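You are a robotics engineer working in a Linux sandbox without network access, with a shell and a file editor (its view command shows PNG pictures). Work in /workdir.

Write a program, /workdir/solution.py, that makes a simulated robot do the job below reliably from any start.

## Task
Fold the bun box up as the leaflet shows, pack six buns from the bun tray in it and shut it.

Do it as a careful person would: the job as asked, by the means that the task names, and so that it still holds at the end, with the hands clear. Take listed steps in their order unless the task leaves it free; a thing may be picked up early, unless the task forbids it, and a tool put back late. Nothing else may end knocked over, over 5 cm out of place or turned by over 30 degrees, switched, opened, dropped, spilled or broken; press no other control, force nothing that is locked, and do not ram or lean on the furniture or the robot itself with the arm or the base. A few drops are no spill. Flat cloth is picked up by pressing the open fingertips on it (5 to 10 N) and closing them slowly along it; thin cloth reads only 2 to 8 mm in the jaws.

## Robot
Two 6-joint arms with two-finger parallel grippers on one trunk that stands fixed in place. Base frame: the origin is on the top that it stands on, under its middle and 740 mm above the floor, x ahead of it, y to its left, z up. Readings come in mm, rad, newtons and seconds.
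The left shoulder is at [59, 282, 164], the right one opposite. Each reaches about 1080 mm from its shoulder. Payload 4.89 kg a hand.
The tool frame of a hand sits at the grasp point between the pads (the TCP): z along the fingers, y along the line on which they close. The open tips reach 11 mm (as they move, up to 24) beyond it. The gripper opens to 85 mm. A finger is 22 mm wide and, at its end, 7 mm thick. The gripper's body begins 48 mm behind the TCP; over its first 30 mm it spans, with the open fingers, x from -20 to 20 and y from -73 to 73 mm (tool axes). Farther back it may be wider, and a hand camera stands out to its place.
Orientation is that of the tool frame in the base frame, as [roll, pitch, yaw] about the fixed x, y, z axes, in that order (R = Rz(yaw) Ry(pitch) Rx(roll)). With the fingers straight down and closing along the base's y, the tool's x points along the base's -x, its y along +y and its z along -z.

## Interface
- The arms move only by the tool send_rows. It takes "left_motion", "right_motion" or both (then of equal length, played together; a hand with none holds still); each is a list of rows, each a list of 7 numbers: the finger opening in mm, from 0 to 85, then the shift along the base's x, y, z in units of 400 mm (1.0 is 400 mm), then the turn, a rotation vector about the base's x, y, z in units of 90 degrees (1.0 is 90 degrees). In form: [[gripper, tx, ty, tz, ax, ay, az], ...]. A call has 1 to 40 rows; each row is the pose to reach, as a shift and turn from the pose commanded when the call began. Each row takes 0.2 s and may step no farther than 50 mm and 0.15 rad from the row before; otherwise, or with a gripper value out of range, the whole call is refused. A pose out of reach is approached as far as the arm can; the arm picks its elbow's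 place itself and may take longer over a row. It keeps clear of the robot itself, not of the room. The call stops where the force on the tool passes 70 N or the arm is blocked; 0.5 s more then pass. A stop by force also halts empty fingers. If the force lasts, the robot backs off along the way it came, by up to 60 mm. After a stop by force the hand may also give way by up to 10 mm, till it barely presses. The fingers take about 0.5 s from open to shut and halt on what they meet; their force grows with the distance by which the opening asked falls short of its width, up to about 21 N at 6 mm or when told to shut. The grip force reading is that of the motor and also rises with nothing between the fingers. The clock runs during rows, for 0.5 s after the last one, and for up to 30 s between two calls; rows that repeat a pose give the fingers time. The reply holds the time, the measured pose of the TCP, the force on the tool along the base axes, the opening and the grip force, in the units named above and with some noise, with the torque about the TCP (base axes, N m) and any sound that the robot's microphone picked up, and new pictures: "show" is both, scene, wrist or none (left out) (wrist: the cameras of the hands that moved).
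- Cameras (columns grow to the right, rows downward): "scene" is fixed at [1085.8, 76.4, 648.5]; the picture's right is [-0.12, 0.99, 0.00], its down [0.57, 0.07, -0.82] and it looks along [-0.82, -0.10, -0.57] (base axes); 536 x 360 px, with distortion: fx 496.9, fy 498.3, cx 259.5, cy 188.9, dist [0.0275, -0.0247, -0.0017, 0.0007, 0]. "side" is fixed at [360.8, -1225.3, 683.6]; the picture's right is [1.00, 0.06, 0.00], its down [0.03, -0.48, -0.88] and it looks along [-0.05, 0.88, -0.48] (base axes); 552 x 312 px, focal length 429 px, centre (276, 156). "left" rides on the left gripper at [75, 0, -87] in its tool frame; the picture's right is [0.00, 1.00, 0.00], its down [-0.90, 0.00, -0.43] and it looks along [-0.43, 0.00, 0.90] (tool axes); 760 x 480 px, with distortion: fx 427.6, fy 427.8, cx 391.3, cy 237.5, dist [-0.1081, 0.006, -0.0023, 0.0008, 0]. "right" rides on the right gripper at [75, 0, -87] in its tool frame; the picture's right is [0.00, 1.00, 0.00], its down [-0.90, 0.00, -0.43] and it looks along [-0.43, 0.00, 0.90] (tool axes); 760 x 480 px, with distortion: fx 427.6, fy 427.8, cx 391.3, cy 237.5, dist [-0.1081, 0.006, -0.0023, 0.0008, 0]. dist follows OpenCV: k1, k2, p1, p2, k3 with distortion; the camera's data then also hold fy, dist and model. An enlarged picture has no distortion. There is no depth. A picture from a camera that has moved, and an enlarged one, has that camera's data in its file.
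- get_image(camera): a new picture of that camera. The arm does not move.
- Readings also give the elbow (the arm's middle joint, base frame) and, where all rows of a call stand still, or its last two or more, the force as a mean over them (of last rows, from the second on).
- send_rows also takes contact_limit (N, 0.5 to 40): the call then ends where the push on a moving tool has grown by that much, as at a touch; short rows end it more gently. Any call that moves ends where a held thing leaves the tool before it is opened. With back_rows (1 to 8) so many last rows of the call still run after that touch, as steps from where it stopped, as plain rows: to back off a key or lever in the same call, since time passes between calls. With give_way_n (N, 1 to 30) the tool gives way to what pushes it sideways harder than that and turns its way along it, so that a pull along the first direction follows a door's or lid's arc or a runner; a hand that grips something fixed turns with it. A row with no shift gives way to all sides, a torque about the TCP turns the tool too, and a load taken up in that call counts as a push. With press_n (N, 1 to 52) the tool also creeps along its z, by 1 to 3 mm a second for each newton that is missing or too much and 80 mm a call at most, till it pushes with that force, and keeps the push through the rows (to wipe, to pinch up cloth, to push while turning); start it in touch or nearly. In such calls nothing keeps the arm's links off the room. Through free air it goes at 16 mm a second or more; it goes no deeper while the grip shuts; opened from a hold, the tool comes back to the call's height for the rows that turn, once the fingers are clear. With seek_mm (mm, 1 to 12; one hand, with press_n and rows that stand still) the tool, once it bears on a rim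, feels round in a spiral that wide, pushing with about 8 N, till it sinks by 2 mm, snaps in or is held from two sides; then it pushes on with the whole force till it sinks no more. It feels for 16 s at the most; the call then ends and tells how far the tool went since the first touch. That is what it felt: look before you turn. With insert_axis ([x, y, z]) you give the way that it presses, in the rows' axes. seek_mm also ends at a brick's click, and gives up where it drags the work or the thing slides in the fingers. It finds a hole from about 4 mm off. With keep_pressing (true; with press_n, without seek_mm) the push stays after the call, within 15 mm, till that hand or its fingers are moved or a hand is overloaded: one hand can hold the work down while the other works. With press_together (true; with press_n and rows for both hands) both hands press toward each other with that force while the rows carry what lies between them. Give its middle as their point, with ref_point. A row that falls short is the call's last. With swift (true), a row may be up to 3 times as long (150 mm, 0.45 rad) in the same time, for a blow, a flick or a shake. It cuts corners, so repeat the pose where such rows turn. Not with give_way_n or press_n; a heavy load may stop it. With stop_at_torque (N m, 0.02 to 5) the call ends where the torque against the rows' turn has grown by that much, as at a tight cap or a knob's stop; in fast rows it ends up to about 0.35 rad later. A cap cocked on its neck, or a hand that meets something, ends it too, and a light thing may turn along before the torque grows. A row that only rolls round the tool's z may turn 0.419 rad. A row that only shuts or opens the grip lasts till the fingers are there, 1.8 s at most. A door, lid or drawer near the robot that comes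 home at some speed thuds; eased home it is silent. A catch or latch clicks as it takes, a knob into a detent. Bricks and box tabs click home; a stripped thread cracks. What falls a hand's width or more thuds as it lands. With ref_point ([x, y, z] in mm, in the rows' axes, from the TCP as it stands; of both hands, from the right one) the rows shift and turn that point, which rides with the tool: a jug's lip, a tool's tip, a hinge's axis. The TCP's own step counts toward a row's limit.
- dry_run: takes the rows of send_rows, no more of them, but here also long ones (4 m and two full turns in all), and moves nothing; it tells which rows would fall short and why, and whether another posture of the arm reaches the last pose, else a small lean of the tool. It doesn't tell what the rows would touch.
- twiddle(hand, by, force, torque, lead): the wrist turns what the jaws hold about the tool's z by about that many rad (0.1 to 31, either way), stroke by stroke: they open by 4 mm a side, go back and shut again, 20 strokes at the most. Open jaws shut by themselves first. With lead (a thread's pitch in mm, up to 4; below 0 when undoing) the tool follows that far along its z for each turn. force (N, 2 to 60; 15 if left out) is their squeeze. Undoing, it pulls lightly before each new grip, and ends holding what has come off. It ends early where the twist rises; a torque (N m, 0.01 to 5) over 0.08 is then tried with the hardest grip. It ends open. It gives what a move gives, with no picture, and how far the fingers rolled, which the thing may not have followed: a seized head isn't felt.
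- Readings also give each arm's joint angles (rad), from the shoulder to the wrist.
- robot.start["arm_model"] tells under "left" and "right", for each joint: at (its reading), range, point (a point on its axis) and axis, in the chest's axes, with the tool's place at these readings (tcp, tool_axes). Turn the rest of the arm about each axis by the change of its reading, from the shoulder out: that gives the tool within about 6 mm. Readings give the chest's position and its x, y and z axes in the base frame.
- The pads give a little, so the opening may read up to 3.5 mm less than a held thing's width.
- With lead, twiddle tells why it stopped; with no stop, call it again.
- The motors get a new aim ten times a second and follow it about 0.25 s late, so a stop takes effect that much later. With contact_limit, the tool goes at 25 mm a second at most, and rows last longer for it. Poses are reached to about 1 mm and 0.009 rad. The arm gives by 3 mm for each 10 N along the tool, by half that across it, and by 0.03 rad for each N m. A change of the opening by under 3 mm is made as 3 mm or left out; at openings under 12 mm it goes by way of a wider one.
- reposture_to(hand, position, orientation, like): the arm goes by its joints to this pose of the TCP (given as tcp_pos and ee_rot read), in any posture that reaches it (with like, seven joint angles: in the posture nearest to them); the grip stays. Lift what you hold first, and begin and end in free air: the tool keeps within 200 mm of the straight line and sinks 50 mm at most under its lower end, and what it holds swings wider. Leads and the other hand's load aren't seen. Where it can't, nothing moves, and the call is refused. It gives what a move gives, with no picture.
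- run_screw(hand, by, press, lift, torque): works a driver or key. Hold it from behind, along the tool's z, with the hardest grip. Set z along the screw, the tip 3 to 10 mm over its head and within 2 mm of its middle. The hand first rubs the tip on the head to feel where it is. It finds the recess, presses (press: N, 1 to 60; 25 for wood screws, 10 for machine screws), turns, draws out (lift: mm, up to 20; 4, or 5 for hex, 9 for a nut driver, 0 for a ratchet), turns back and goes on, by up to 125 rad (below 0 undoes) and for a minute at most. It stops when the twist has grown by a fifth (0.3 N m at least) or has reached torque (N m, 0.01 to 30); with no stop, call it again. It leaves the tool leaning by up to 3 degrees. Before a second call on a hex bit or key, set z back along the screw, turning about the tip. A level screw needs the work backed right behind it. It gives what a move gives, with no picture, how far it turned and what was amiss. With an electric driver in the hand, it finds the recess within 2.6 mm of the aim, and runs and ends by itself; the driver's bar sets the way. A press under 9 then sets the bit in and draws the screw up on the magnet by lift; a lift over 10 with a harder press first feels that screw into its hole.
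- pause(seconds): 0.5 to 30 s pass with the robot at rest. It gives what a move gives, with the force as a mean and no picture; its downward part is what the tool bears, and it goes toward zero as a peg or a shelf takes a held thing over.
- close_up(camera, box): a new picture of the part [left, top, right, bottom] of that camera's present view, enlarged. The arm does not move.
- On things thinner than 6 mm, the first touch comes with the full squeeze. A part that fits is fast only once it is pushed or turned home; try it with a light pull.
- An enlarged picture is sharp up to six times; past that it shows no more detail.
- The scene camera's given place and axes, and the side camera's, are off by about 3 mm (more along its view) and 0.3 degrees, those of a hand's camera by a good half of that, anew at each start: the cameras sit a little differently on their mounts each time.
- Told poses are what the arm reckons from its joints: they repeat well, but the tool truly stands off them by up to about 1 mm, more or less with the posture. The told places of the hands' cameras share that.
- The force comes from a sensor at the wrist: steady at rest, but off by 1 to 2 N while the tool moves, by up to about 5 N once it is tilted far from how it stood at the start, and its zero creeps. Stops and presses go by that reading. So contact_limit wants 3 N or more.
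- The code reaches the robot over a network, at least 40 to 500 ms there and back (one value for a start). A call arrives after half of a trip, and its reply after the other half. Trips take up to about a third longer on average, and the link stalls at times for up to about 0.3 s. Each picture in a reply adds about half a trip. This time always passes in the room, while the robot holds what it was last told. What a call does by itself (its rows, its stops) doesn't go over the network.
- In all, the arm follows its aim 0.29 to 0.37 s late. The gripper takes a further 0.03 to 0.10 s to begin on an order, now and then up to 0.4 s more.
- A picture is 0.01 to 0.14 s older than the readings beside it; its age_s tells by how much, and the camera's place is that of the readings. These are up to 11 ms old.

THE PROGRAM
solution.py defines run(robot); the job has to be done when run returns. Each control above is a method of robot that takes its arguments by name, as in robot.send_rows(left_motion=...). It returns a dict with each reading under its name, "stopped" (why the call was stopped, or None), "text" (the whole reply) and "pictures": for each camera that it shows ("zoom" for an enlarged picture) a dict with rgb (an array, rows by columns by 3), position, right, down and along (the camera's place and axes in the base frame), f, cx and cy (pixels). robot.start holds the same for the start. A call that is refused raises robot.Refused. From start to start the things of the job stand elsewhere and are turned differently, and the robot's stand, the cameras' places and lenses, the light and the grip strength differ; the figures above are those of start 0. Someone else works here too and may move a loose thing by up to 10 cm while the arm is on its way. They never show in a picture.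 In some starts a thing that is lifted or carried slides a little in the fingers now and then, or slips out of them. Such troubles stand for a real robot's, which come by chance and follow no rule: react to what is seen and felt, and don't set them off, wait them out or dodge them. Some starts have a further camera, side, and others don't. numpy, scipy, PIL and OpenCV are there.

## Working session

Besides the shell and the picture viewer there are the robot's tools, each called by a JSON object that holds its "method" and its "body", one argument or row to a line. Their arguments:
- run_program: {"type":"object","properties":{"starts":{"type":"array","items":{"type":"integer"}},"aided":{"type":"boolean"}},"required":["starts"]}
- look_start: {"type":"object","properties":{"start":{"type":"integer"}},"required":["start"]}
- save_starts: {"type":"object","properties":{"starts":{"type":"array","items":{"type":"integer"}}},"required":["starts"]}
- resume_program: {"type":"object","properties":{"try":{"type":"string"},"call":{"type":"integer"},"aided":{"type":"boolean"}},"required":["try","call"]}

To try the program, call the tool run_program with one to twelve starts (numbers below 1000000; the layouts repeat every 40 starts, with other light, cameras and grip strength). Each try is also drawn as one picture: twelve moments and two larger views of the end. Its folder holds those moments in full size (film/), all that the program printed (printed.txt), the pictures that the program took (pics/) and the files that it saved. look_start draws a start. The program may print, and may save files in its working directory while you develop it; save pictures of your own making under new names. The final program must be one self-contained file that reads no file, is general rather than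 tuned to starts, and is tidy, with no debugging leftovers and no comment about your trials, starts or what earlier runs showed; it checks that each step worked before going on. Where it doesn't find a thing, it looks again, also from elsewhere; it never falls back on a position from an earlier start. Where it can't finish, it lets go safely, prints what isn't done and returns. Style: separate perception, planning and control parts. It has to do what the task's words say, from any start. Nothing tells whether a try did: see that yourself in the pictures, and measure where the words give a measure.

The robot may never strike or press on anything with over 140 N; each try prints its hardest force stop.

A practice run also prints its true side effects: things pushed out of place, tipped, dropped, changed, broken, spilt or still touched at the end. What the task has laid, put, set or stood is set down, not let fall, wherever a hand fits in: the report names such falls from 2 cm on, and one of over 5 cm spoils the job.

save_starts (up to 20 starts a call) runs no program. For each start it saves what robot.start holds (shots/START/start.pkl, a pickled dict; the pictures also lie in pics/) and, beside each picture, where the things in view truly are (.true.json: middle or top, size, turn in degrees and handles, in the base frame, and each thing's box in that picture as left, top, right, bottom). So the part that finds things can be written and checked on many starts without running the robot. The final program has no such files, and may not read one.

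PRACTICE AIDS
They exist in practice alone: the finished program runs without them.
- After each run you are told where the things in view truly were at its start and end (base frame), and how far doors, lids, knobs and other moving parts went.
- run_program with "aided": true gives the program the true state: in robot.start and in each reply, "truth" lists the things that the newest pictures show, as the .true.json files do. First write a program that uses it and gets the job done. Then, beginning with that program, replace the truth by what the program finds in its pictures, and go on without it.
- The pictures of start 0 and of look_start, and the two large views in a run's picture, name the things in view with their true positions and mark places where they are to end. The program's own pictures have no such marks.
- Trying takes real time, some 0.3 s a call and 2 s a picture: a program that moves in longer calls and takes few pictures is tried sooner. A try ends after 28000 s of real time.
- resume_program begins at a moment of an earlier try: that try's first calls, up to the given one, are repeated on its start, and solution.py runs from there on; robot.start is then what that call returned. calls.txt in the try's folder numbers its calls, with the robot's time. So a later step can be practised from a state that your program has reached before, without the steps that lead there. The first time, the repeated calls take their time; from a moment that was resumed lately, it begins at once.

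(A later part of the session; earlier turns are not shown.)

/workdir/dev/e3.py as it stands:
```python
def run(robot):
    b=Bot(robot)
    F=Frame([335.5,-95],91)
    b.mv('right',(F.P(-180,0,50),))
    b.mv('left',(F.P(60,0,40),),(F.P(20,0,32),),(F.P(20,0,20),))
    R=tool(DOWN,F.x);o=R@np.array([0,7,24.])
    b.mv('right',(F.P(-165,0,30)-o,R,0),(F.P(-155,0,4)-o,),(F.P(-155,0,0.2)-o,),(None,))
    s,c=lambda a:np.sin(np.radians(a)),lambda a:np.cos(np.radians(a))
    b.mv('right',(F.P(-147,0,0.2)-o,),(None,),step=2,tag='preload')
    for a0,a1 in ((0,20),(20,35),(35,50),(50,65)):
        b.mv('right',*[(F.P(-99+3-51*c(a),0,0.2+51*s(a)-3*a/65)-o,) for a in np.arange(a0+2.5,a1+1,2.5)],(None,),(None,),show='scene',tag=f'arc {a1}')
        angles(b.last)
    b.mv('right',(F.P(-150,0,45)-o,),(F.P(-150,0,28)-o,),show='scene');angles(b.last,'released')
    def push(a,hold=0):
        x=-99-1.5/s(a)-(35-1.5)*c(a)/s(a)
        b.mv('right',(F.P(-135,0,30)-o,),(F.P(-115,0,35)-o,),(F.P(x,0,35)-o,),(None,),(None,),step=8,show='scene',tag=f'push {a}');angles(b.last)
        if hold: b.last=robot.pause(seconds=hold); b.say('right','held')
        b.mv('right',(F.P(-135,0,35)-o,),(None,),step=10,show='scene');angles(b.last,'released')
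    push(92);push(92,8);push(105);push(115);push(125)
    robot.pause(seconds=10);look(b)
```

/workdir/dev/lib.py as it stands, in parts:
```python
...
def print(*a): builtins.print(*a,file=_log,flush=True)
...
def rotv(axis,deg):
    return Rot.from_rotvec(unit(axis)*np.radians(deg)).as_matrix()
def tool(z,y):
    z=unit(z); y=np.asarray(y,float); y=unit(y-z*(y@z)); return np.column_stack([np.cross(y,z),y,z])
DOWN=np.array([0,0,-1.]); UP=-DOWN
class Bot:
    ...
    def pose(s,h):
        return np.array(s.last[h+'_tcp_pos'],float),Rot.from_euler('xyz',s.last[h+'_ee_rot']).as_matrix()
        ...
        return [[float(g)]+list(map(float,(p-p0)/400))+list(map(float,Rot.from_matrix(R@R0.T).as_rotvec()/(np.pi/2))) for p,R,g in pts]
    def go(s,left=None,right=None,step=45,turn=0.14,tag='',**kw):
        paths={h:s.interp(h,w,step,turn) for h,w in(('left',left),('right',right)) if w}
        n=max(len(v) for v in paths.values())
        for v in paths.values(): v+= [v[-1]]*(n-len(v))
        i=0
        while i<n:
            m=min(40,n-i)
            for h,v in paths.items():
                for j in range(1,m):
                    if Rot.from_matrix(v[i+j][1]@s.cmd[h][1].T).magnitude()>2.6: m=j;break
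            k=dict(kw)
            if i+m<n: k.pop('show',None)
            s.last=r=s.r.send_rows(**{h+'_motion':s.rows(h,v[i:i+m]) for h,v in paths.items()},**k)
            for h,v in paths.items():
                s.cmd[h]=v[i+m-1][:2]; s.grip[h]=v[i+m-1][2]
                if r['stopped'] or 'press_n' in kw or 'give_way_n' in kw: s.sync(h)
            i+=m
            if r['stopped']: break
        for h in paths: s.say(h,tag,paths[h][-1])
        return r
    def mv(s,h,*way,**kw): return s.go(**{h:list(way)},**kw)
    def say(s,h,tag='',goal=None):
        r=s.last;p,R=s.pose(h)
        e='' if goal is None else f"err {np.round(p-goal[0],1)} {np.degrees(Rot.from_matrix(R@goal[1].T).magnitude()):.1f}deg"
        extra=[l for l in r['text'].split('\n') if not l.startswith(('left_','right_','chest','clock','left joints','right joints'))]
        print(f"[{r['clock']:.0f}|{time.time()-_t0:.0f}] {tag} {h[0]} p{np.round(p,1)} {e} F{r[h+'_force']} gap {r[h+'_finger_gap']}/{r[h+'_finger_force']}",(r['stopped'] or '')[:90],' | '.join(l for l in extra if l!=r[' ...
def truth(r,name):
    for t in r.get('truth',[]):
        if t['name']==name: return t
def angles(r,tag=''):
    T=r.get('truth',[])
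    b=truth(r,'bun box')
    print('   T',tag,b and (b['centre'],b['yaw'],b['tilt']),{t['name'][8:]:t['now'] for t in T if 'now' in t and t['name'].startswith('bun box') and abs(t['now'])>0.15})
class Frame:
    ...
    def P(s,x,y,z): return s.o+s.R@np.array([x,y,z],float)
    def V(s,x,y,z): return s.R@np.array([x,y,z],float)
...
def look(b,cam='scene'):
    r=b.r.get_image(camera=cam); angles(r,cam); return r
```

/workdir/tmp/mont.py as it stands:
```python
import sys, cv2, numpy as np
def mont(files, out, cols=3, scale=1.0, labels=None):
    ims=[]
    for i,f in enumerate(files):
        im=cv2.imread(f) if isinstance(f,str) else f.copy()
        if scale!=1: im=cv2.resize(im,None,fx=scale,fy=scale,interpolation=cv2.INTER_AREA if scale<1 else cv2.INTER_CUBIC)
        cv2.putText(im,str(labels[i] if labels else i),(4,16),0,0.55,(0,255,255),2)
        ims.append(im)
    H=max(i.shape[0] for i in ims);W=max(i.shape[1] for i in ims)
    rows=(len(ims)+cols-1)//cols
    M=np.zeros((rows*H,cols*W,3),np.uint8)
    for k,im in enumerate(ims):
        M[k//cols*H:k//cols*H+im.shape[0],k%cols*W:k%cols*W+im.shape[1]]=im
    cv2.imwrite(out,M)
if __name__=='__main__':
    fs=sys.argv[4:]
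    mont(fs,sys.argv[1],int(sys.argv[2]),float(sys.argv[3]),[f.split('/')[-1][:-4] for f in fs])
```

```bash
cd /workdir; cat $(./last)/log.txt
```

```text
[19|6]  r p[ 338.4 -274.    50.4] err [-0.2  1.   0.4] 0.1deg F[-0.3, 0.4, -0.9] gap 0.0/27.6  
[21|8]  l p[334.9 -65.6  26.8] err [-0.3  9.4  6.8] 0.3deg F[-0.6, 0.1, 0.7] gap 0.0/24.5 stopped in row 3 (left hand): the force on the tool passed its limit at 70 N (the readings stops so far: 1, the hardest at 70 N
[22|10]  r p[ 338.3 -256.1   24.5] err [-0.   0.9  0.3] 0.1deg F[-0.5, 0.3, -0.2] gap 0.0/27.6  stops so far: 1, the hardest at 70 N
[24|12] preload r p[ 338.5 -248.2   24.5] err [0.3 0.8 0.3] 0.1deg F[-0.4, -0.1, -0.6] gap 0.0/27.3  stops so far: 1, the hardest at 70 N
[26|16] arc 20 r p[ 338.3 -245.6   40.8] err [0.2 0.3 0.1] 0.1deg F[0.1, -0.1, -0.8] gap 0.0/27.6  stops so far: 1, the hardest at 70 N
   T  ([335.0, -92.0, 2.0], 92.0, 0) {}
[29|20] arc 35 r p[ 338.8 -239.5   51.6] err [ 0.8  0.3 -0.2] 0.1deg F[-0.1, 0.0, -1.0] gap 0.0/27.2  stops so far: 1, the hardest at 70 N
   T  ([335.0, -92.0, 2.0], 92.0, 0) {}
[31|24] arc 50 r p[ 338.2 -230.5   61.1] err [0.3 0.3 0.1] 0.1deg F[-0.3, 0.2, -0.8] gap 0.0/27.6  stops so far: 1, the hardest at 70 N
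   T  ([335.0, -92.0, 2.0], 92.0, 0) {}
[34|27] arc 65 r p[ 338.6 -219.2   67.1] err [ 0.9  0.3 -0.3] 0.1deg F[-0.1, 0.0, -0.8] gap 0.0/27.6  stops so far: 1, the hardest at 70 N
   T  ([335.0, -92.0, 2.0], 92.0, 0) {}
[35|29]  r p[ 338.2 -251.9   52.3] err [-0.   0.1  0.3] 0.1deg F[-0.1, 0.0, -0.3] gap 0.0/27.1  stops so far: 1, the hardest at 70 N
   T released ([335.0, -92.0, 2.0], 92.0, 0) {}
[37|32] push 92 r p[ 337.7 -200.8   58.9] err [ 0.3  0.5 -0.1] 0.1deg F[-0.5, 0.3, -0.5] gap 0.0/27.2  stops so far: 1, the hardest at 70 N
   T  ([335.0, -92.0, 2.0], 92.0, 0) {}
[39|35]  r p[ 338.2 -236.4   58.7] err [ 0.2  0.6 -0.3] 0.1deg F[-0.3, 0.3, -0.4] gap 0.0/27.2  stops so far: 1, the hardest at 70 N
   T released ([335.0, -92.0, 2.0], 92.0, 0) {}
[41|38] push 92 r p[ 337.7 -200.9   59.3] err [0.3 0.4 0.3] 0.1deg F[-0.2, -0.3, -0.1] gap 0.0/27.7  stops so far: 1, the hardest at 70 N
   T  ([335.0, -92.0, 2.0], 92.0, 0) {}
[50|47] held r p[ 337.7 -200.9   59.3]  F[0.0, -0.6, -0.1] gap 0.0/27.6  stops so far: 1, the hardest at 70 N
[52|50]  r p[ 338.2 -236.5   59.1] err [0.2 0.5 0.1] 0.1deg F[-0.6, 0.7, -0.3] gap 0.0/27.3  stops so far: 1, the hardest at 70 N
   T released ([335.0, -92.0, 2.0], 92.0, 0) {}
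[54|53] push 105 r p[ 336.9 -193.3   58.8] err [-0.3  0.3 -0.2] 0.1deg F[0.0, -0.6, -0.4] gap 0.0/27.4  stops so far: 1, the hardest at 70 N
   T  ([335.0, -92.0, 2.0], 92.0, 0) {}
[56|56]  r p[ 338.3 -236.3   58.8] err [ 0.3  0.7 -0.2] 0.1deg F[-0.2, 0.5, -0.4] gap 0.0/27.9  stops so far: 1, the hardest at 70 N
   T released ([335.0, -92.0, 2.0], 92.0, 0) {}
[59|60] push 115 r p[ 337.4 -186.5   58.9] err [ 0.3  0.5 -0.1] 0.1deg F[0.2, -0.4, -0.6] gap 0.0/27.1  stops so far: 1, the hardest at 70 N
   T  ([335.0, -92.0, 2.0], 92.0, 0) {}
[61|63]  r p[ 338.6 -236.6   58.8] err [ 0.6  0.4 -0.2] 0.1deg F[-0.6, 0.9, -0.5] gap 0.0/26.7  stops so far: 1, the hardest at 70 N
   T released ([335.0, -92.0, 2.0], 92.0, 0) {}
[64|68] push 125 r p[ 337.  -178.7   58.7] err [ 0.   0.7 -0.3] 0.1deg F[-0.3, -0.2, -0.4] gap 0.0/27.7  stops so far: 1, the hardest at 70 N
   T  ([335.0, -92.0, 2.0], 92.0, 0) {}
[66|72]  r p[ 337.9 -236.9   59. ] err [-0.1  0.1  0. ] 0.1deg F[-0.1, 0.5, -0.6] gap 0.0/27.1  stops so far: 1, the hardest at 70 N
   T released ([335.0, -92.0, 2.0], 92.0, 0) {}
   T scene ([335.0, -92.0, 2.0], 92.0, 0) {}
```

```bash
cd /workdir; python3 - <<'E'
s=open('dev/e3.py').read()
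s=s.replace("b.mv('left',(F.P(60,0,40),),(F.P(20,0,32),),(F.P(20,0,20),))","b.mv('left',(F.P(60,0,40),),(F.P(20,0,40),),(F.P(20,0,29),));b.mv('left',*[(None,)]*4,press_n=25,keep_pressing=True)")
open('dev/e3.py','w').write(s)
s=open('dev/lib.py').read()
s=s.replace("'right joints')","'right joints','stops so far')")
open('dev/lib.py','w').write(s)
E
./mk dev/lib.py dev/e3.py
```

```text
(no output)
```

{"method": "resume_program", "body": {
  "try": "007_start6",
  "call": 10,
  "aided": true
}}

```text
start 6: the program ran to its end; ended at 78 s after 23 calls; force stops 0; side effects: bun box is still touched; picture: runs/012_start6/film.png
truly, at the start (base frame, mm): bun box middle [335.0, -95.0, 2.0], turned 91.0 degrees; bun middle [320.0, 281.0, 18.0], turned -164.0 degrees; bun box inside top [334.0, -95.0, 3.0], turned 91.0 degrees; bun middle [261.0, 168.0, 18.0], turned 129.0 degrees; bun middle [148.0, 226.0, 18.0], turned -72.0 degrees; bun middle [234.0, 254.0, 18.0], turned 62.0 degrees; bun middle [347.0, 195.0, 18.0], turned -97.0 degrees; bun middle [176.0, 140.0, 18.0], turned -5.0 degrees; bun box right front ear middle [433.0, 32.0, 2.0], turned to -0.0 degrees (shut 90.0, open 0.0); bun box wall top middle [464.0, -92.0, 2.0], turned to -0.0 degrees (shut 90.0, open 0.0); bun box inner wall middle [492.0, -92.0, 2.0], turned to -0.0 degrees (shut 90.0, open 0.0); bun box front wall middle [435.0, -93.0, 2.0], turned to -0.0 degrees (shut 90.0, open 0.0); bun box right side middle [333.0, 29.0, 2.0], turned to 0.0 degrees (shut 90.0, open 0.0); bun box left front ear middle [438.0, -217.0, 2.0], turned to -0.0 degrees (shut 90.0, open 0.0); bun box right back ear middle [233.0, 27.0, 2.0], turned to 0.0 degrees (shut 90.0, open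 0.0); bun box back wall middle [236.0, -97.0, 2.0], turned to -0.0 degrees (shut 90.0, open 0.0)
truly, at the end (base frame, mm): bun box middle [337.0, -97.0, 2.0], turned 91.0 degrees; bun middle [320.0, 281.0, 18.0], turned -164.0 degrees; bun box inside top [335.0, -97.0, 3.0], turned 91.0 degrees; bun middle [261.0, 168.0, 18.0], turned 129.0 degrees; bun middle [148.0, 226.0, 18.0], turned -72.0 degrees; bun middle [234.0, 254.0, 18.0], turned 62.0 degrees; bun middle [347.0, 195.0, 18.0], turned -97.0 degrees; bun box left side middle [339.0, -218.0, 14.0], turned to 30.3 degrees (shut 90.0, open 0.0); bun box back wall middle [237.0, -99.0, 2.0], turned to 0.1 degrees (shut 90.0, open 0.0); bun box front wall middle [436.0, -94.0, 2.0], turned to -0.0 degrees (shut 90.0, open 0.0); bun box right side middle [334.0, 28.0, 2.0], turned to 0.1 degrees (shut 90.0, open 0.0); bun box left back ear middle [240.0, -220.0, 14.0], turned to 0.1 degrees (shut 90.0, open 0.0); bun box left front ear middle [439.0, -215.0, 14.0], turned to 0.0 degrees (shut 90.0, open 0.0); bun box wall top middle [465.0, -94.0, 2.0], turned to -0.0 degrees (shut 90.0, open 0.0); bun box right back ear middle [235.0, 26.0, 2.0], turned to 0.1 degrees (shut 90.0, open 0.0); bun box right front ear middle [434.0, 30.0, 2.0], turned to 0.0 degrees (shut 90.0, open 0.0)
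truly, parts that move: bun box right front ear turns from 90 (shut) to 0 (open) degrees: -0 at the start, -0 to -0 on the way, 0 at the end; bun box wall top turns from 90 (shut) to 0 (open) degrees: -0 at the start, -0 to -0 on the way, -0 at the end; bun box inner wall turns from 90 (shut) to 0 (open) degrees: -0 at the start, -0 to -0 on the way, -0 at the end; bun box front wall turns from 90 (shut) to 0 (open) degrees: -0 at the start, -0 to -0 on the way, -0 at the end; bun box right side turns from 90 (shut) to 0 (open) degrees: 0 at the start, 0 to 0.1 on the way, 0.1 at the end; bun box left front ear turns from 90 (shut) to 0 (open) degrees: -0 at the start, -0 to -0 on the way, 0 at the end; bun box right back ear turns from 90 (shut) to 0 (open) degrees: 0 at the start, 0 to 0.1 on the way, 0.1 at the end; bun box back wall turns from 90 (shut) to 0 (open) degrees: -0 at the start, -0 to 0.1 on the way, 0.1 at the end
```

```bash
cd /workdir; cat $(./last)/log.txt
```

```text
[19|11]  r p[ 338.4 -274.    50.4] err [-0.2  1.   0.4] 0.1deg F[-0.3, 0.4, -0.9] gap 0.0/27.6  
[21|13]  l p[334.5 -74.7  26.6] err [-0.7  0.3 -2.4] 0.2deg F[-1.4, 3.8, 8.7] gap 0.0/23.5  
[22|16]  l p[334.5 -74.8  26.3] err [-0.7  0.2 -2.7] 0.1deg F[-4.6, 7.4, 24.0] gap 0.0/23.7  
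[24|19]  r p[ 338.5 -256.2   24.4] err [0.2 0.8 0.2] 0.1deg F[-0.3, 0.1, -0.3] gap 0.0/27.3  
[25|22] preload r p[ 338.2 -250.8   24.6] err [ 0.  -1.8  0.4] 0.6deg F[-0.4, -10.3, 0.4] gap 0.0/27.1  
[28|27] arc 20 r p[ 338.  -248.2   39.9] err [-0.1 -2.3 -0.8] 0.7deg F[-0.5, -9.5, -2.2] gap 0.0/27.0  
   T  ([336.0, -96.0, 2.0], 91.0, 0) {'left side': 18.1}
[30|31] arc 35 r p[ 338.  -241.8   52.3] err [-0.  -2.   0.5] 0.7deg F[-2.0, -10.7, 1.9] gap 0.0/27.7  
   T  ([336.0, -96.0, 2.0], 91.0, 0) {'left side': 33.6}
[33|35] arc 50 r p[ 338.1 -232.5   62.6] err [ 0.2 -1.7  1.6] 0.6deg F[-2.2, -10.0, 5.2] gap 0.0/27.6  
   T  ([336.0, -96.0, 2.0], 91.0, 0) {'left side': 49.3}
[35|40] arc 65 r p[ 337.8 -221.3   70. ] err [ 0.1 -1.8  2.6] 0.5deg F[-2.9, -8.5, 8.4] gap 0.0/27.0  
   T  ([336.0, -96.0, 2.0], 91.0, 0) {'left side': 64.7}
[36|42]  r p[ 338.6 -251.3   52.2] err [0.4 0.7 0.2] 0.1deg F[-0.6, -0.1, -0.2] gap 0.0/27.2  
   T released ([336.0, -96.0, 2.0], 91.0, 0) {'left side': 30.3}
[39|47] push 92 r p[ 337.7 -200.3   59. ] err [0.3 1.  0. ] 0.1deg F[0.1, 0.0, -0.4] gap 0.0/27.2  
   T  ([336.0, -96.0, 2.0], 91.0, 0) {'left side': 30.3}
[40|50]  r p[ 337.9 -236.6   59.1] err [-0.1  0.4  0.1] 0.1deg F[-0.2, 0.4, -0.1] gap 0.0/27.7  
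   T released ([336.0, -96.0, 2.0], 91.0, 0) {'left side': 30.3}
[43|54] push 92 r p[ 337.7 -201.1   59.7] err [0.3 0.2 0.7] 0.1deg F[-0.4, 0.4, -0.4] gap 0.0/27.7  
   T  ([336.0, -96.0, 2.0], 91.0, 0) {'left side': 30.3}
[52|63] held r p[ 337.7 -201.2   59.6]  F[0.0, 0.2, -0.2] gap 0.0/27.1  
[53|66]  r p[ 338.  -236.3   59.1] err [0.  0.7 0.1] 0.1deg F[-0.3, 0.4, -0.3] gap 0.0/27.2  
   T released ([336.0, -96.0, 2.0], 91.0, 0) {'left side': 30.3}
[56|70] push 105 r p[ 337.  -192.9   59.2] err [-0.2  0.7  0.2] 0.1deg F[-0.2, 0.0, 0.1] gap 0.0/26.9  
   T  ([336.0, -96.0, 2.0], 91.0, 0) {'left side': 30.3}
[58|73]  r p[ 337.7 -236.3   58.4] err [-0.3  0.7 -0.6] 0.1deg F[-0.5, 0.0, -0.1] gap 0.0/27.1  
   T released ([336.0, -96.0, 2.0], 91.0, 0) {'left side': 30.3}
[60|77] push 115 r p[ 336.8 -186.6   59.2] err [-0.3  0.4  0.2] 0.1deg F[-0.2, -0.1, -0.5] gap 0.0/27.7  
   T  ([336.0, -96.0, 2.0], 91.0, 0) {'left side': 30.3}
[62|81]  r p[ 337.9 -236.6   59.3] err [-0.1  0.4  0.3] 0.1deg F[-0.4, 0.5, -0.6] gap 0.0/27.8  
   T released ([336.0, -96.0, 2.0], 91.0, 0) {'left side': 30.3}
[65|85] push 125 r p[ 336.9 -178.8   59.4] err [-0.1  0.6  0.4] 0.1deg F[-0.2, 0.1, -0.4] gap 0.0/27.6  
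   T  ([336.0, -96.0, 2.0], 91.0, 0) {'left side': 30.3}
[68|88]  r p[ 338.  -236.    59.6] err [0.  1.  0.6] 0.1deg F[-0.5, 0.1, -0.6] gap 0.0/27.4  
   T released ([336.0, -97.0, 2.0], 91.0, 0) {'left side': 30.3}
   T scene ([337.0, -97.0, 2.0], 91.0, 0) {'left side': 30.3}
```

```bash
cd /workdir; cat > dev/e3.py <<'E'
def run(robot):
    b=Bot(robot)
    F=Frame([336,-96],91)
    R=tool(DOWN,F.x);o=R@np.array([0,7,24.])
    s,c=lambda a:np.sin(np.radians(a)),lambda a:np.cos(np.radians(a))
    b.mv('right',(F.P(-117,0,42)-o,R),step=3)
    def push(a,hold=0,z=30):
        x=-99-1.5/s(a)-(z-1.5)*c(a)/s(a)
        b.mv('right',(F.P(-112,0,z+3)-o,),(F.P(x,0,z)-o,),(None,),(None,),step=4,show='scene',tag=f'push {a}');angles(b.last)
        if hold: b.last=robot.pause(seconds=hold); b.say('right','held')
        b.mv('right',(F.P(-112,0,z)-o,),(F.P(-140,0,z-5)-o,),(None,),step=4,show='scene');angles(b.last,'released')
    push(92);push(92,8);push(110);push(125,z=28);push(140,z=24)
    robot.pause(seconds=10);look(b)
E
./mk dev/lib.py dev/e3.py; cat runs/012_start6/calls.txt | sed -n 15,21p
```

```text
15 25.4 s send_rows
16 28.1 s send_rows
17 30.4 s send_rows
18 32.8 s send_rows
19 35.1 s send_rows
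20 36.2 s send_rows
21 38.8 s send_rows
```

{"method": "resume_program", "body": {
  "try": "012_start6",
  "call": 19,
  "aided": true
}}

```text
start 6: the program ran to its end; ended at 93 s after 14 calls; force stops 1, the hardest at 70 N; side effects: bun box is still touched; picture: runs/013_start6/film.png
truly, at the start (base frame, mm): bun box middle [335.0, -95.0, 2.0], turned 91.0 degrees; bun middle [320.0, 281.0, 18.0], turned -164.0 degrees; bun box inside top [334.0, -95.0, 3.0], turned 91.0 degrees; bun middle [261.0, 168.0, 18.0], turned 129.0 degrees; bun middle [148.0, 226.0, 18.0], turned -72.0 degrees; bun middle [234.0, 254.0, 18.0], turned 62.0 degrees; bun middle [347.0, 195.0, 18.0], turned -97.0 degrees; bun middle [176.0, 140.0, 18.0], turned -5.0 degrees; bun box right front ear middle [433.0, 32.0, 2.0], turned to -0.0 degrees (shut 90.0, open 0.0); bun box wall top middle [464.0, -92.0, 2.0], turned to -0.0 degrees (shut 90.0, open 0.0); bun box inner wall middle [492.0, -92.0, 2.0], turned to -0.0 degrees (shut 90.0, open 0.0); bun box front wall middle [435.0, -93.0, 2.0], turned to -0.0 degrees (shut 90.0, open 0.0); bun box right side middle [333.0, 29.0, 2.0], turned to 0.0 degrees (shut 90.0, open 0.0); bun box left front ear middle [438.0, -217.0, 2.0], turned to -0.0 degrees (shut 90.0, open 0.0); bun box right back ear middle [233.0, 27.0, 2.0], turned to 0.0 degrees (shut 90.0, open 0.0); bun box back wall middle [236.0, -97.0, 2.0], turned to -0.0 degrees (shut 90.0, open 0.0)
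truly, at the end (base frame, mm): bun box middle [336.0, -78.0, 2.0], turned 93.0 degrees; bun middle [320.0, 281.0, 18.0], turned -164.0 degrees; bun box inside top [334.0, -78.0, 3.0], turned 93.0 degrees; bun middle [261.0, 168.0, 18.0], turned 129.0 degrees; bun middle [148.0, 226.0, 18.0], turned -72.0 degrees; bun middle [234.0, 254.0, 18.0], turned 62.0 degrees; bun middle [347.0, 195.0, 18.0], turned -97.0 degrees; bun box left side middle [340.0, -186.0, 25.0], turned to 67.8 degrees (shut 90.0, open 0.0); bun box front wall middle [435.0, -73.0, 2.0], turned to 0.0 degrees (shut 90.0, open 0.0); bun box back wall middle [236.0, -82.0, 2.0], turned to 0.0 degrees (shut 90.0, open 0.0); bun box left back ear middle [241.0, -191.0, 25.0], turned to -0.1 degrees (shut 90.0, open 0.0); bun box left front ear middle [440.0, -182.0, 25.0], turned to -0.1 degrees (shut 90.0, open 0.0); bun box right side middle [330.0, 47.0, 2.0], turned to 0.2 degrees (shut 90.0, open 0.0); bun box wall top middle [464.0, -72.0, 2.0], turned to -0.0 degrees (shut 90.0, open 0.0); bun box inner wall middle [492.0, -71.0, 2.0], turned to -0.0 degrees (shut 90.0, open 0.0); bun box right front ear middle [430.0, 51.0, 2.0], turned to 0.0 degrees (shut 90.0, open 0.0)
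truly, parts that move: bun box right front ear turns from 90 (shut) to 0 (open) degrees: -0 at the start, -0 to -0 on the way, 0 at the end; bun box wall top turns from 90 (shut) to 0 (open) degrees: -0 at the start, -0 to -0 on the way, -0 at the end; bun box inner wall turns from 90 (shut) to 0 (open) degrees: -0 at the start, -0 to -0 on the way, -0 at the end; bun box front wall turns from 90 (shut) to 0 (open) degrees: -0 at the start, -0 to 0.1 on the way, 0 at the end; bun box right side turns from 90 (shut) to 0 (open) degrees: 0 at the start, 0 to 0.3 on the way, 0.2 at the end; bun box left front ear turns from 90 (shut) to 0 (open) degrees: -0 at the start, -0.1 to -0 on the way, -0.1 at the end; bun box right back ear turns from 90 (shut) to 0 (open) degrees: 0 at the start, 0 to 0.3 on the way, 0.3 at the end; bun box back wall turns from 90 (shut) to 0 (open) degrees: -0 at the start, -0 to 0.2 on the way, 0 at the end
```

```bash
cd /workdir; cat $(./last)/log.txt
```

```text
[36|33]  r p[ 337.9 -220.2   69.5] err [-0.3 -0.2  3.5] 0.2deg F[-5.1, -11.9, 16.9] gap 0.0/27.2  
[39|37] push 92 r p[ 338.  -199.2   70.7] err [ 0.1  3.3 16.7] 1.1deg F[-13.4, -2.9, 54.0] gap 0.0/27.5  
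   T  ([336.0, -96.0, 1.0], 91.0, 0) {'left side': 91.6, 'back wall': 0.2}
[42|44]  r p[ 339.7 -243.2   49.7] err [ 1.1 -0.2  0.7] 0.2deg F[0.0, -10.0, 7.5] gap 0.0/27.7  
   T released ([337.0, -96.0, 1.0], 91.0, 0) {'left side': 34.3}
[46|50] push 92 r p[ 339.1 -199.5   70.5] err [ 1.2  3.  16.5] 1.2deg F[-10.7, -2.9, 53.2] gap 0.0/26.7  
   T  ([337.0, -96.0, 1.0], 91.0, 0) {'left side': 92.2, 'back wall': 0.2}
[54|62] held r p[ 339.6 -199.3   70.4]  F[-8.7, -2.1, 52.8] gap 0.0/27.8  
[58|68]  r p[ 340.9 -242.9   50. ] err [2.3 0.1 1. ] 0.4deg F[3.9, -9.7, 7.9] gap 0.0/27.5  
   T released ([337.0, -96.0, 1.0], 91.0, 0) {'left side': 34.7}
[62|75] push 110 r p[ 339.5 -187.1   68.5] err [ 1.8  6.1 14.5] 1.6deg F[-8.3, 8.4, 45.0] gap 0.0/26.7  
   T  ([337.0, -96.0, 1.0], 92.0, 0) {'left side': 106.9, 'back wall': 0.2}
[65|82]  r p[ 341.2 -243.2   50.1] err [ 2.6 -0.2  1.1] 0.4deg F[3.5, -9.7, 8.4] gap 0.0/27.3  
   T released ([337.0, -96.0, 1.0], 92.0, 0) {'left side': 34.5}
[70|90] push 125 r p[ 339.5 -177.9   64.9] err [ 1.9  7.4 12.9] 1.9deg F[-4.9, 14.2, 39.7] gap 0.0/27.3  
   T  ([337.0, -96.0, 1.0], 92.0, 0) {'left side': 118.6, 'back wall': 0.2}
[74|96]  r p[ 341.5 -243.9   48.5] err [ 2.9 -0.9  1.5] 0.4deg F[3.1, -13.6, 10.1] gap 0.0/27.0  
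   T released ([338.0, -96.0, 1.0], 92.0, 0) {'left side': 32.6}
[78|106] push 140 r p[ 338.5 -178.6   52.3] err [ 1.1 -1.1  4.3] 1.3deg F[-0.9, -1.0, 2.6] gap 0.0/27.6 stopped in row 19 (right hand): the force on the tool passed its limit at 70 N (the readin 
   T  ([338.0, -93.0, 2.0], 92.0, 0) {'left side': 129.0, 'right side': 0.3, 'right back ear': 0.3}
[83|115]  r p[ 338.5 -242.    43.1] err [-0.1  1.   0.1] 0.4deg F[0.0, 0.1, -0.3] gap 0.0/27.4  
   T released ([336.0, -78.0, 2.0], 93.0, 0) {'left side': 67.8, 'right side': 0.3}
   T scene ([336.0, -78.0, 2.0], 93.0, 0) {'left side': 67.8, 'right side': 0.2}
```

```bash
cd /workdir
python3 - <<'E'
s=open('dev/lib.py').read()
s=s.replace("""            i+=m
""","""                elif kw.get('free',free):
                    p,R=s.pose(h); s.cmd[h]=(s.cmd[h][0]+free*(p-s.cmd[h][0]),s.cmd[h][1] if free<1 else R)
            i+=m
""").replace("tag='',**kw):\n        paths","tag='',free=0,**kw):\n        paths").replace("elif kw.get('free',free):","elif free:")
open('dev/lib.py','w').write(s)
E
cat > dev/ops.py <<'E'
sd,cd=lambda a:np.sin(np.radians(a)),lambda a:np.cos(np.radians(a))
TIP=24.
def frame(b,cam='scene'):
    r=look(b,cam); t=truth(r,'bun box'); return Frame(t['centre'],t['yaw'])
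def nearest(b,h,R):
    R2=R@rotv([0,0,1],180); c=tool(DOWN,[0,1,0])
    return R if np.trace(R@c.T)>=np.trace(R2@c.T) else R2
def tip(p,R,g=0): return (p-R[:,2]*TIP,R,g)
def travel(b,h,p,R,g=0,z=125):
    q=b.cmd[h][0]
    t=tip(p,R,g)[0]
    b.mv(h,(np.r_[q[:2],max(q[2],z)],),(np.r_[t[:2],max(t[2],z)],R,g),(t+UP*8,),(t,),free=1,tag='travel')
def hold(b,h,p,R,n=25):
    travel(b,h,p+UP*6,R)
    b.mv(h,*[(None,)]*4,press_n=n,keep_pressing=True,tag='hold')
def lift(b,h,z=125,d=(0,0,0)):
    q=b.cmd[h][0]
    b.mv(h,(q+UP*8,),(np.r_[q[:2],z]+d,),free=1,tag='lift')
def find_edge(b,h,edge,out,R,half):
    """returns the leading lower corner of the finger at touch with the edge"""
    o=R[:,2]*TIP-out*half
    travel(b,h,edge+out*(half+7)+UP*4,R)
    b.mv(h,(edge+out*7-UP*2.5-o,),contact_limit=3,step=3,tag='table')
    p=b.pose(h)[0]
    b.mv(h,(p-out*16,),contact_limit=4,step=2,tag='edge')
    c=b.pose(h)[0]+o; c[2]=p[2]+o[2]
    print('   edge found',(c-edge)@out,c[2])
    return c,o
def side(b,F,sg,h,peak=165,narrow=False):
    out=F.x*sg
    R=nearest(b,h,tool(DOWN,F.y if narrow else F.x)); half=11 if narrow else 7
    c,o=find_edge(b,h,F.P(sg*150,0,0),out,R,half)
    H=c-out*50.5+UP*1.3
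    pre=2.5
    def pt(a,r): return H+r*(out*cd(a)+UP*sd(a))+1.3*(out*sd(a)-UP*cd(a))-o
    way=[(pt(0,50.5-pre),),(None,)]+[(pt(a,50.5-pre-min(a,90)/90*1.0),) for a in np.arange(4,117,4)]
    b.mv(h,*way,step=5,tag='arc',show='scene');angles(b.last)
    r=30
    e=H-out*(r+2*half)+UP*(r*np.tan(np.radians(180-peak))+1.5)-o
    b.mv(h,(pt(130,47),),(pt(145,47),),(e,),(None,),(None,),step=4,tag='flat',show='scene');angles(b.last)
    b.mv(h,(e+UP*45,),step=8);lift(b,h)
def ear(b,F,sx,sy,h,peak=160):
    R=nearest(b,h,tool(DOWN,F.x))
    H=F.P(sx*99,sy*71,0); u=F.y*sy; v=-F.x*sx
    def pt(a,r=40,z=9):
        d=u*cd(a)+v*sd(a); n=u*sd(a)-v*cd(a)
        ext=11*abs(n@R[:,0])+7*abs(n@R[:,1])
        return H+d*r+n*(1.5+ext)+UP*z
    travel(b,h,pt(-14),R)
    b.mv(h,*[tip(pt(a),R) for a in np.linspace(0,peak,17)],(None,),step=9,tag='ear',show='scene');angles(b.last)
    b.mv(h,*[tip(pt(a),R) for a in np.linspace(peak,100,4)],tip(pt(100,70),R),step=15)
    lift(b,h)
E
cat > dev/e4.py <<'E'
def run(robot):
    b=Bot(robot)
    t=truth(robot.start,'bun box'); F=Frame(t['centre'],t['yaw'])
    hold(b,'left',F.P(70,0,0),nearest(b,'left',tool(F.V(-0.15,0,-1),F.x)))
    side(b,F,-1,'right')
    F=frame(b)
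    lift(b,'left',d=F.x*100)
    hold(b,'right',F.P(-55,0,0),nearest(b,'right',tool(F.V(0.15,0,-1),F.x)))
    side(b,F,1,'left',narrow=True)
    F=frame(b)
    ear(b,F,1,-1,'left'); F=frame(b)
    ear(b,F,1,1,'left',170); F=frame(b)
E
./mk dev/lib.py dev/ops.py dev/e4.py
```

```text
(no output)
```

{"method": "run_program", "body": {
  "starts": [6],
  "aided": true
}}

```text
start 6: the program ran to its end; ended at 74 s after 31 calls; force stops 1, the hardest at 70 N; side effects: bun box is still touched; picture: runs/014_start6/film.png
truly, at the start (base frame, mm): bun box middle [335.0, -95.0, 2.0], turned 91.0 degrees; bun middle [320.0, 281.0, 18.0], turned -164.0 degrees; bun box inside top [334.0, -95.0, 3.0], turned 91.0 degrees; bun middle [261.0, 168.0, 18.0], turned 129.0 degrees; bun middle [148.0, 226.0, 18.0], turned -72.0 degrees; bun middle [234.0, 254.0, 18.0], turned 62.0 degrees; bun middle [347.0, 195.0, 18.0], turned -97.0 degrees; bun middle [176.0, 140.0, 18.0], turned -5.0 degrees; bun box right front ear middle [433.0, 32.0, 2.0], turned to -0.0 degrees (shut 90.0, open 0.0); bun box wall top middle [464.0, -92.0, 2.0], turned to -0.0 degrees (shut 90.0, open 0.0); bun box inner wall middle [492.0, -92.0, 2.0], turned to -0.0 degrees (shut 90.0, open 0.0); bun box front wall middle [435.0, -93.0, 2.0], turned to -0.0 degrees (shut 90.0, open 0.0); bun box right side middle [333.0, 29.0, 2.0], turned to 0.0 degrees (shut 90.0, open 0.0); bun box left front ear middle [438.0, -217.0, 2.0], turned to -0.0 degrees (shut 90.0, open 0.0); bun box right back ear middle [233.0, 27.0, 2.0], turned to 0.0 degrees (shut 90.0, open 0.0); bun box back wall middle [236.0, -97.0, 2.0], turned to -0.0 degrees (shut 90.0, open 0.0)
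truly, at the end (base frame, mm): bun box middle [335.0, -84.0, 2.0], turned 92.0 degrees; bun middle [320.0, 281.0, 18.0], turned -164.0 degrees; bun box inside top [333.0, -84.0, 3.0], turned 92.0 degrees; bun middle [261.0, 168.0, 18.0], turned 129.0 degrees; bun middle [148.0, 226.0, 18.0], turned -72.0 degrees; bun middle [234.0, 254.0, 18.0], turned 62.0 degrees; bun middle [347.0, 195.0, 18.0], turned -97.0 degrees; bun middle [176.0, 140.0, 18.0], turned -5.0 degrees; bun box left side middle [340.0, -208.0, 2.0], turned to 0.3 degrees (shut 90.0, open 0.0); bun box back wall middle [235.0, -87.0, 2.0], turned to 0.1 degrees (shut 90.0, open 0.0); bun box front wall middle [435.0, -80.0, 2.0], turned to 0.1 degrees (shut 90.0, open 0.0); bun box left back ear middle [241.0, -212.0, 2.0], turned to 0.5 degrees (shut 90.0, open 0.0); bun box left front ear middle [440.0, -204.0, 2.0], turned to 0.1 degrees (shut 90.0, open 0.0); bun box right back ear middle [237.0, 32.0, 25.0], turned to -37.4 degrees (shut 90.0, open 0.0); bun box right side middle [331.0, 18.0, 27.0], turned to 82.6 degrees (shut 90.0, open 0.0); bun box wall top middle [464.0, -79.0, 2.0], turned to -0.0 degrees (shut 90.0, open 0.0)
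truly, parts that move: bun box right front ear turns from 90 (shut) to 0 (open) degrees: -0 at the start, -78.9 to -0 on the way, -39.4 at the end; bun box wall top turns from 90 (shut) to 0 (open) degrees: -0 at the start, -0 to -0 on the way, -0 at the end; bun box inner wall turns from 90 (shut) to 0 (open) degrees: -0 at the start, -0 to -0 on the way, -0 at the end; bun box front wall turns from 90 (shut) to 0 (open) degrees: -0 at the start, -0 to 0.2 on the way, 0.1 at the end; bun box right side turns from 90 (shut) to 0 (open) degrees: 0 at the start, 0 to 161.6 on the way, 82.6 at the end; bun box left front ear turns from 90 (shut) to 0 (open) degrees: -0 at the start, -0 to 0.1 on the way, 0.1 at the end; bun box right back ear turns from 90 (shut) to 0 (open) degrees: 0 at the start, -78.9 to 0 on the way, -37.4 at the end; bun box back wall turns from 90 (shut) to 0 (open) degrees: -0 at the start, -0 to 0.4 on the way, 0.1 at the end
```

```bash
cd /workdir; cat $(./last)/log.txt | cut -c1-220
```

```text
[3|3] travel l p[346.4  25.6 136. ] err [ 12.7  47.1 106.3] 1.0deg F[0.2, 0.5, 0.5] gap 0.0/27.2  left hand out of reach, approached as far as the arm can: row 12 (row 12: the arm would meet the other arm; short by 8.0 m
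[4|4] hold l p[346.8  24.7 134. ] err [ 0.4 -0.9 -2. ] 0.2deg F[0.2, 0.4, 0.6] gap 0.0/26.9  left hand out of reach, approached as far as the arm can: row 1 (row 1: the arm would meet the robot's body; short by 0.0 mm an
[7|7] travel r p[ 337.5 -258.9   28.2] err [-0.4  0.1  0.2] 0.3deg F[0.1, 0.8, -0.3] gap 0.0/27.6  
[9|8] table r p[ 338.3 -258.6   24.2] err [0.4 0.4 2.7] 0.1deg F[0.2, 0.5, -0.3] gap 0.0/27.0 stopped in row 3 (right hand): the force on the tool changed by as much as was asked; the  
[11|11] edge r p[ 337.9 -243.6   24.4] err [-0.1 -1.   0.2] 0.1deg F[-0.6, 0.0, -0.7] gap 0.0/27.5  
   edge found -8.37202052109216 0.1999999999999993
[18|18] arc r p[ 336.1 -174.6   68.2] err [-0.6 -0.9 -0.1] 0.0deg F[-0.1, 0.5, -0.4] gap 0.0/27.6  
   T  ([334.0, -85.0, 2.0], 92.0, 0) {}
[22|22] flat r p[ 335.9 -149.8   34.9] err [-0.4 -0.7 -0.1] 0.0deg F[-0.1, 0.2, -0.1] gap 0.0/27.0  
   T  ([334.0, -85.0, 2.0], 92.0, 0) {}
[24|24]  r p[ 335.7 -150.    80.1] err [-0.6 -0.9  0.1] 0.0deg F[-0.3, 0.4, -0.6] gap 0.0/27.4  
[25|25] lift r p[ 335.8 -149.8  125. ] err [-0.5 -0.7  0. ] 0.1deg F[-0.1, -0.1, -0.5] gap 0.0/27.8  
   T scene ([334.0, -85.0, 2.0], 92.0, 0) {}
[26|27] lift l p[342.6 122.7 109.8] err [ -0.7  -1.9 -15.2] 0.3deg F[0.4, 0.0, 0.0] gap 0.0/27.4  
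[28|29] travel r p[ 336.  -143.7   30.3] err [-0.  -0.2  0.6] 0.1deg F[0.0, 0.0, -0.2] gap 0.0/27.8  
[30|31] hold r p[ 336.1 -142.6   26.7] err [ 0.1  1.1 -3.6] 0.2deg F[-3.9, -4.9, 23.8] gap 0.0/24.2  
[34|36] travel l p[329.1  82.7  29. ] err [ 1.  -0.2  1. ] 0.4deg F[-0.2, -0.1, 0.7] gap 0.0/27.2  
[35|39] table l p[328.2  83.4  23.9] err [0.1 0.5 2.4] 0.0deg F[-0.1, -0.2, 1.7] gap 0.0/27.5 stopped in row 3 (left hand): the force on the tool changed by as much as was asked; the c 
[37|41] edge l p[328.6  76.1  24. ] err [-0.2  8.7  0.1] 0.1deg F[0.3, 1.1, 0.3] gap 0.0/24.0 stopped in row 6 (left hand): the force on the tool changed by as much as was asked; the c 
   edge found 0.1903195149698229 -0.10000000000000142
[44|52] arc l p[331.    5.   71.8] err [-0.  -1.2  3.8] 0.4deg F[-1.5, -0.7, 9.1] gap 0.0/23.7  
   T  ([334.0, -85.0, 2.0], 92.0, 0) {'right side': 114.1}
[47|58] flat l p[332.6 -24.7  42.1] err [0.4 1.6 7.4] 0.3deg F[0.0, 11.0, 20.3] gap 0.0/23.6  
   T  ([335.0, -85.0, 1.0], 92.0, 0) {'right side': 161.6, 'right front ear': -78.9, 'right back ear': -78.9}
[49|60]  l p[331.6 -26.5  79.2] err [-0.6 -0.2 -0.5] 0.1deg F[0.3, 0.4, 0.0] gap 0.0/27.5  
[50|62] lift l p[331.3 -26.5 124.6] err [-0.9 -0.2 -0.4] 0.2deg F[0.2, -0.2, -0.4] gap 0.0/27.0  
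   T scene ([335.0, -85.0, 2.0], 92.0, 0) {'right side': 85.3, 'right back ear': -38.6}
[54|68] travel l p[438.4  38.1  33.5] err [0.5 0.1 0.5] 0.2deg F[1.0, -0.2, 0.6] gap 0.0/27.1  
[59|74] ear l p[369.8  -9.3  32.5] err [-0.   0.2 -0.5] 0.4deg F[0.1, -0.3, 0.3] gap 0.0/26.9  
   T  ([334.0, -84.0, 2.0], 92.0, 0) {'right side': 83.2, 'left side': 0.3, 'right front ear': -39.1, 'front wall': 0.2, 'left back ear': 0.3}
[61|77]  l p[405.8 -54.5  32.8] err [-0.4  0.3 -0.2] 0.4deg F[0.1, 0.4, 0.0] gap 0.0/27.2  
[62|79] lift l p[406.  -54.6 124.6] err [-0.2  0.2 -0.4] 0.1deg F[0.1, 0.3, -0.3] gap 0.0/27.6  
   T scene ([334.0, -84.0, 2.0], 92.0, 0) {'left side': 0.3, 'front wall': 0.2, 'left back ear': 0.3, 'right front ear': -39.1, 'right side': 83.2}
[65|83] travel l p[222.7  31.2  71.2] err [-0.  -0.3 38.2] 0.1deg F[0.6, 0.5, 3.0] gap 0.0/27.2 stopped in row 9 (left hand): the force on the tool passed its limit at 70 N (the readings 
[70|89] ear l p[297.9  -4.1  32.6] err [ 0.1 -0.8 -0.4] 0.2deg F[-0.8, -2.5, 2.4] gap 0.0/27.4  
   T  ([335.0, -84.0, 2.0], 92.0, 0) {'right side': 80.8, 'right back ear': -37.4, 'left side': 0.3, 'back wall': 0.2, 'left back ear': 0.6, 'right front ear': -39.4}
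[73|92]  l p[260.6 -59.   32.2] err [-0.3 -0.2 -0.8] 0.1deg F[-0.3, 0.4, 0.1] gap 0.0/27.5  
[74|93] lift l p[260.9 -59.  124.5] err [ 0.  -0.2 -0.5] 0.0deg F[-0.2, 0.0, 0.0] gap 0.0/27.5  
   T scene ([335.0, -84.0, 2.0], 92.0, 0) {'left side': 0.3, 'left back ear': 0.5, 'right back ear': -37.4, 'right side': 82.6}
```

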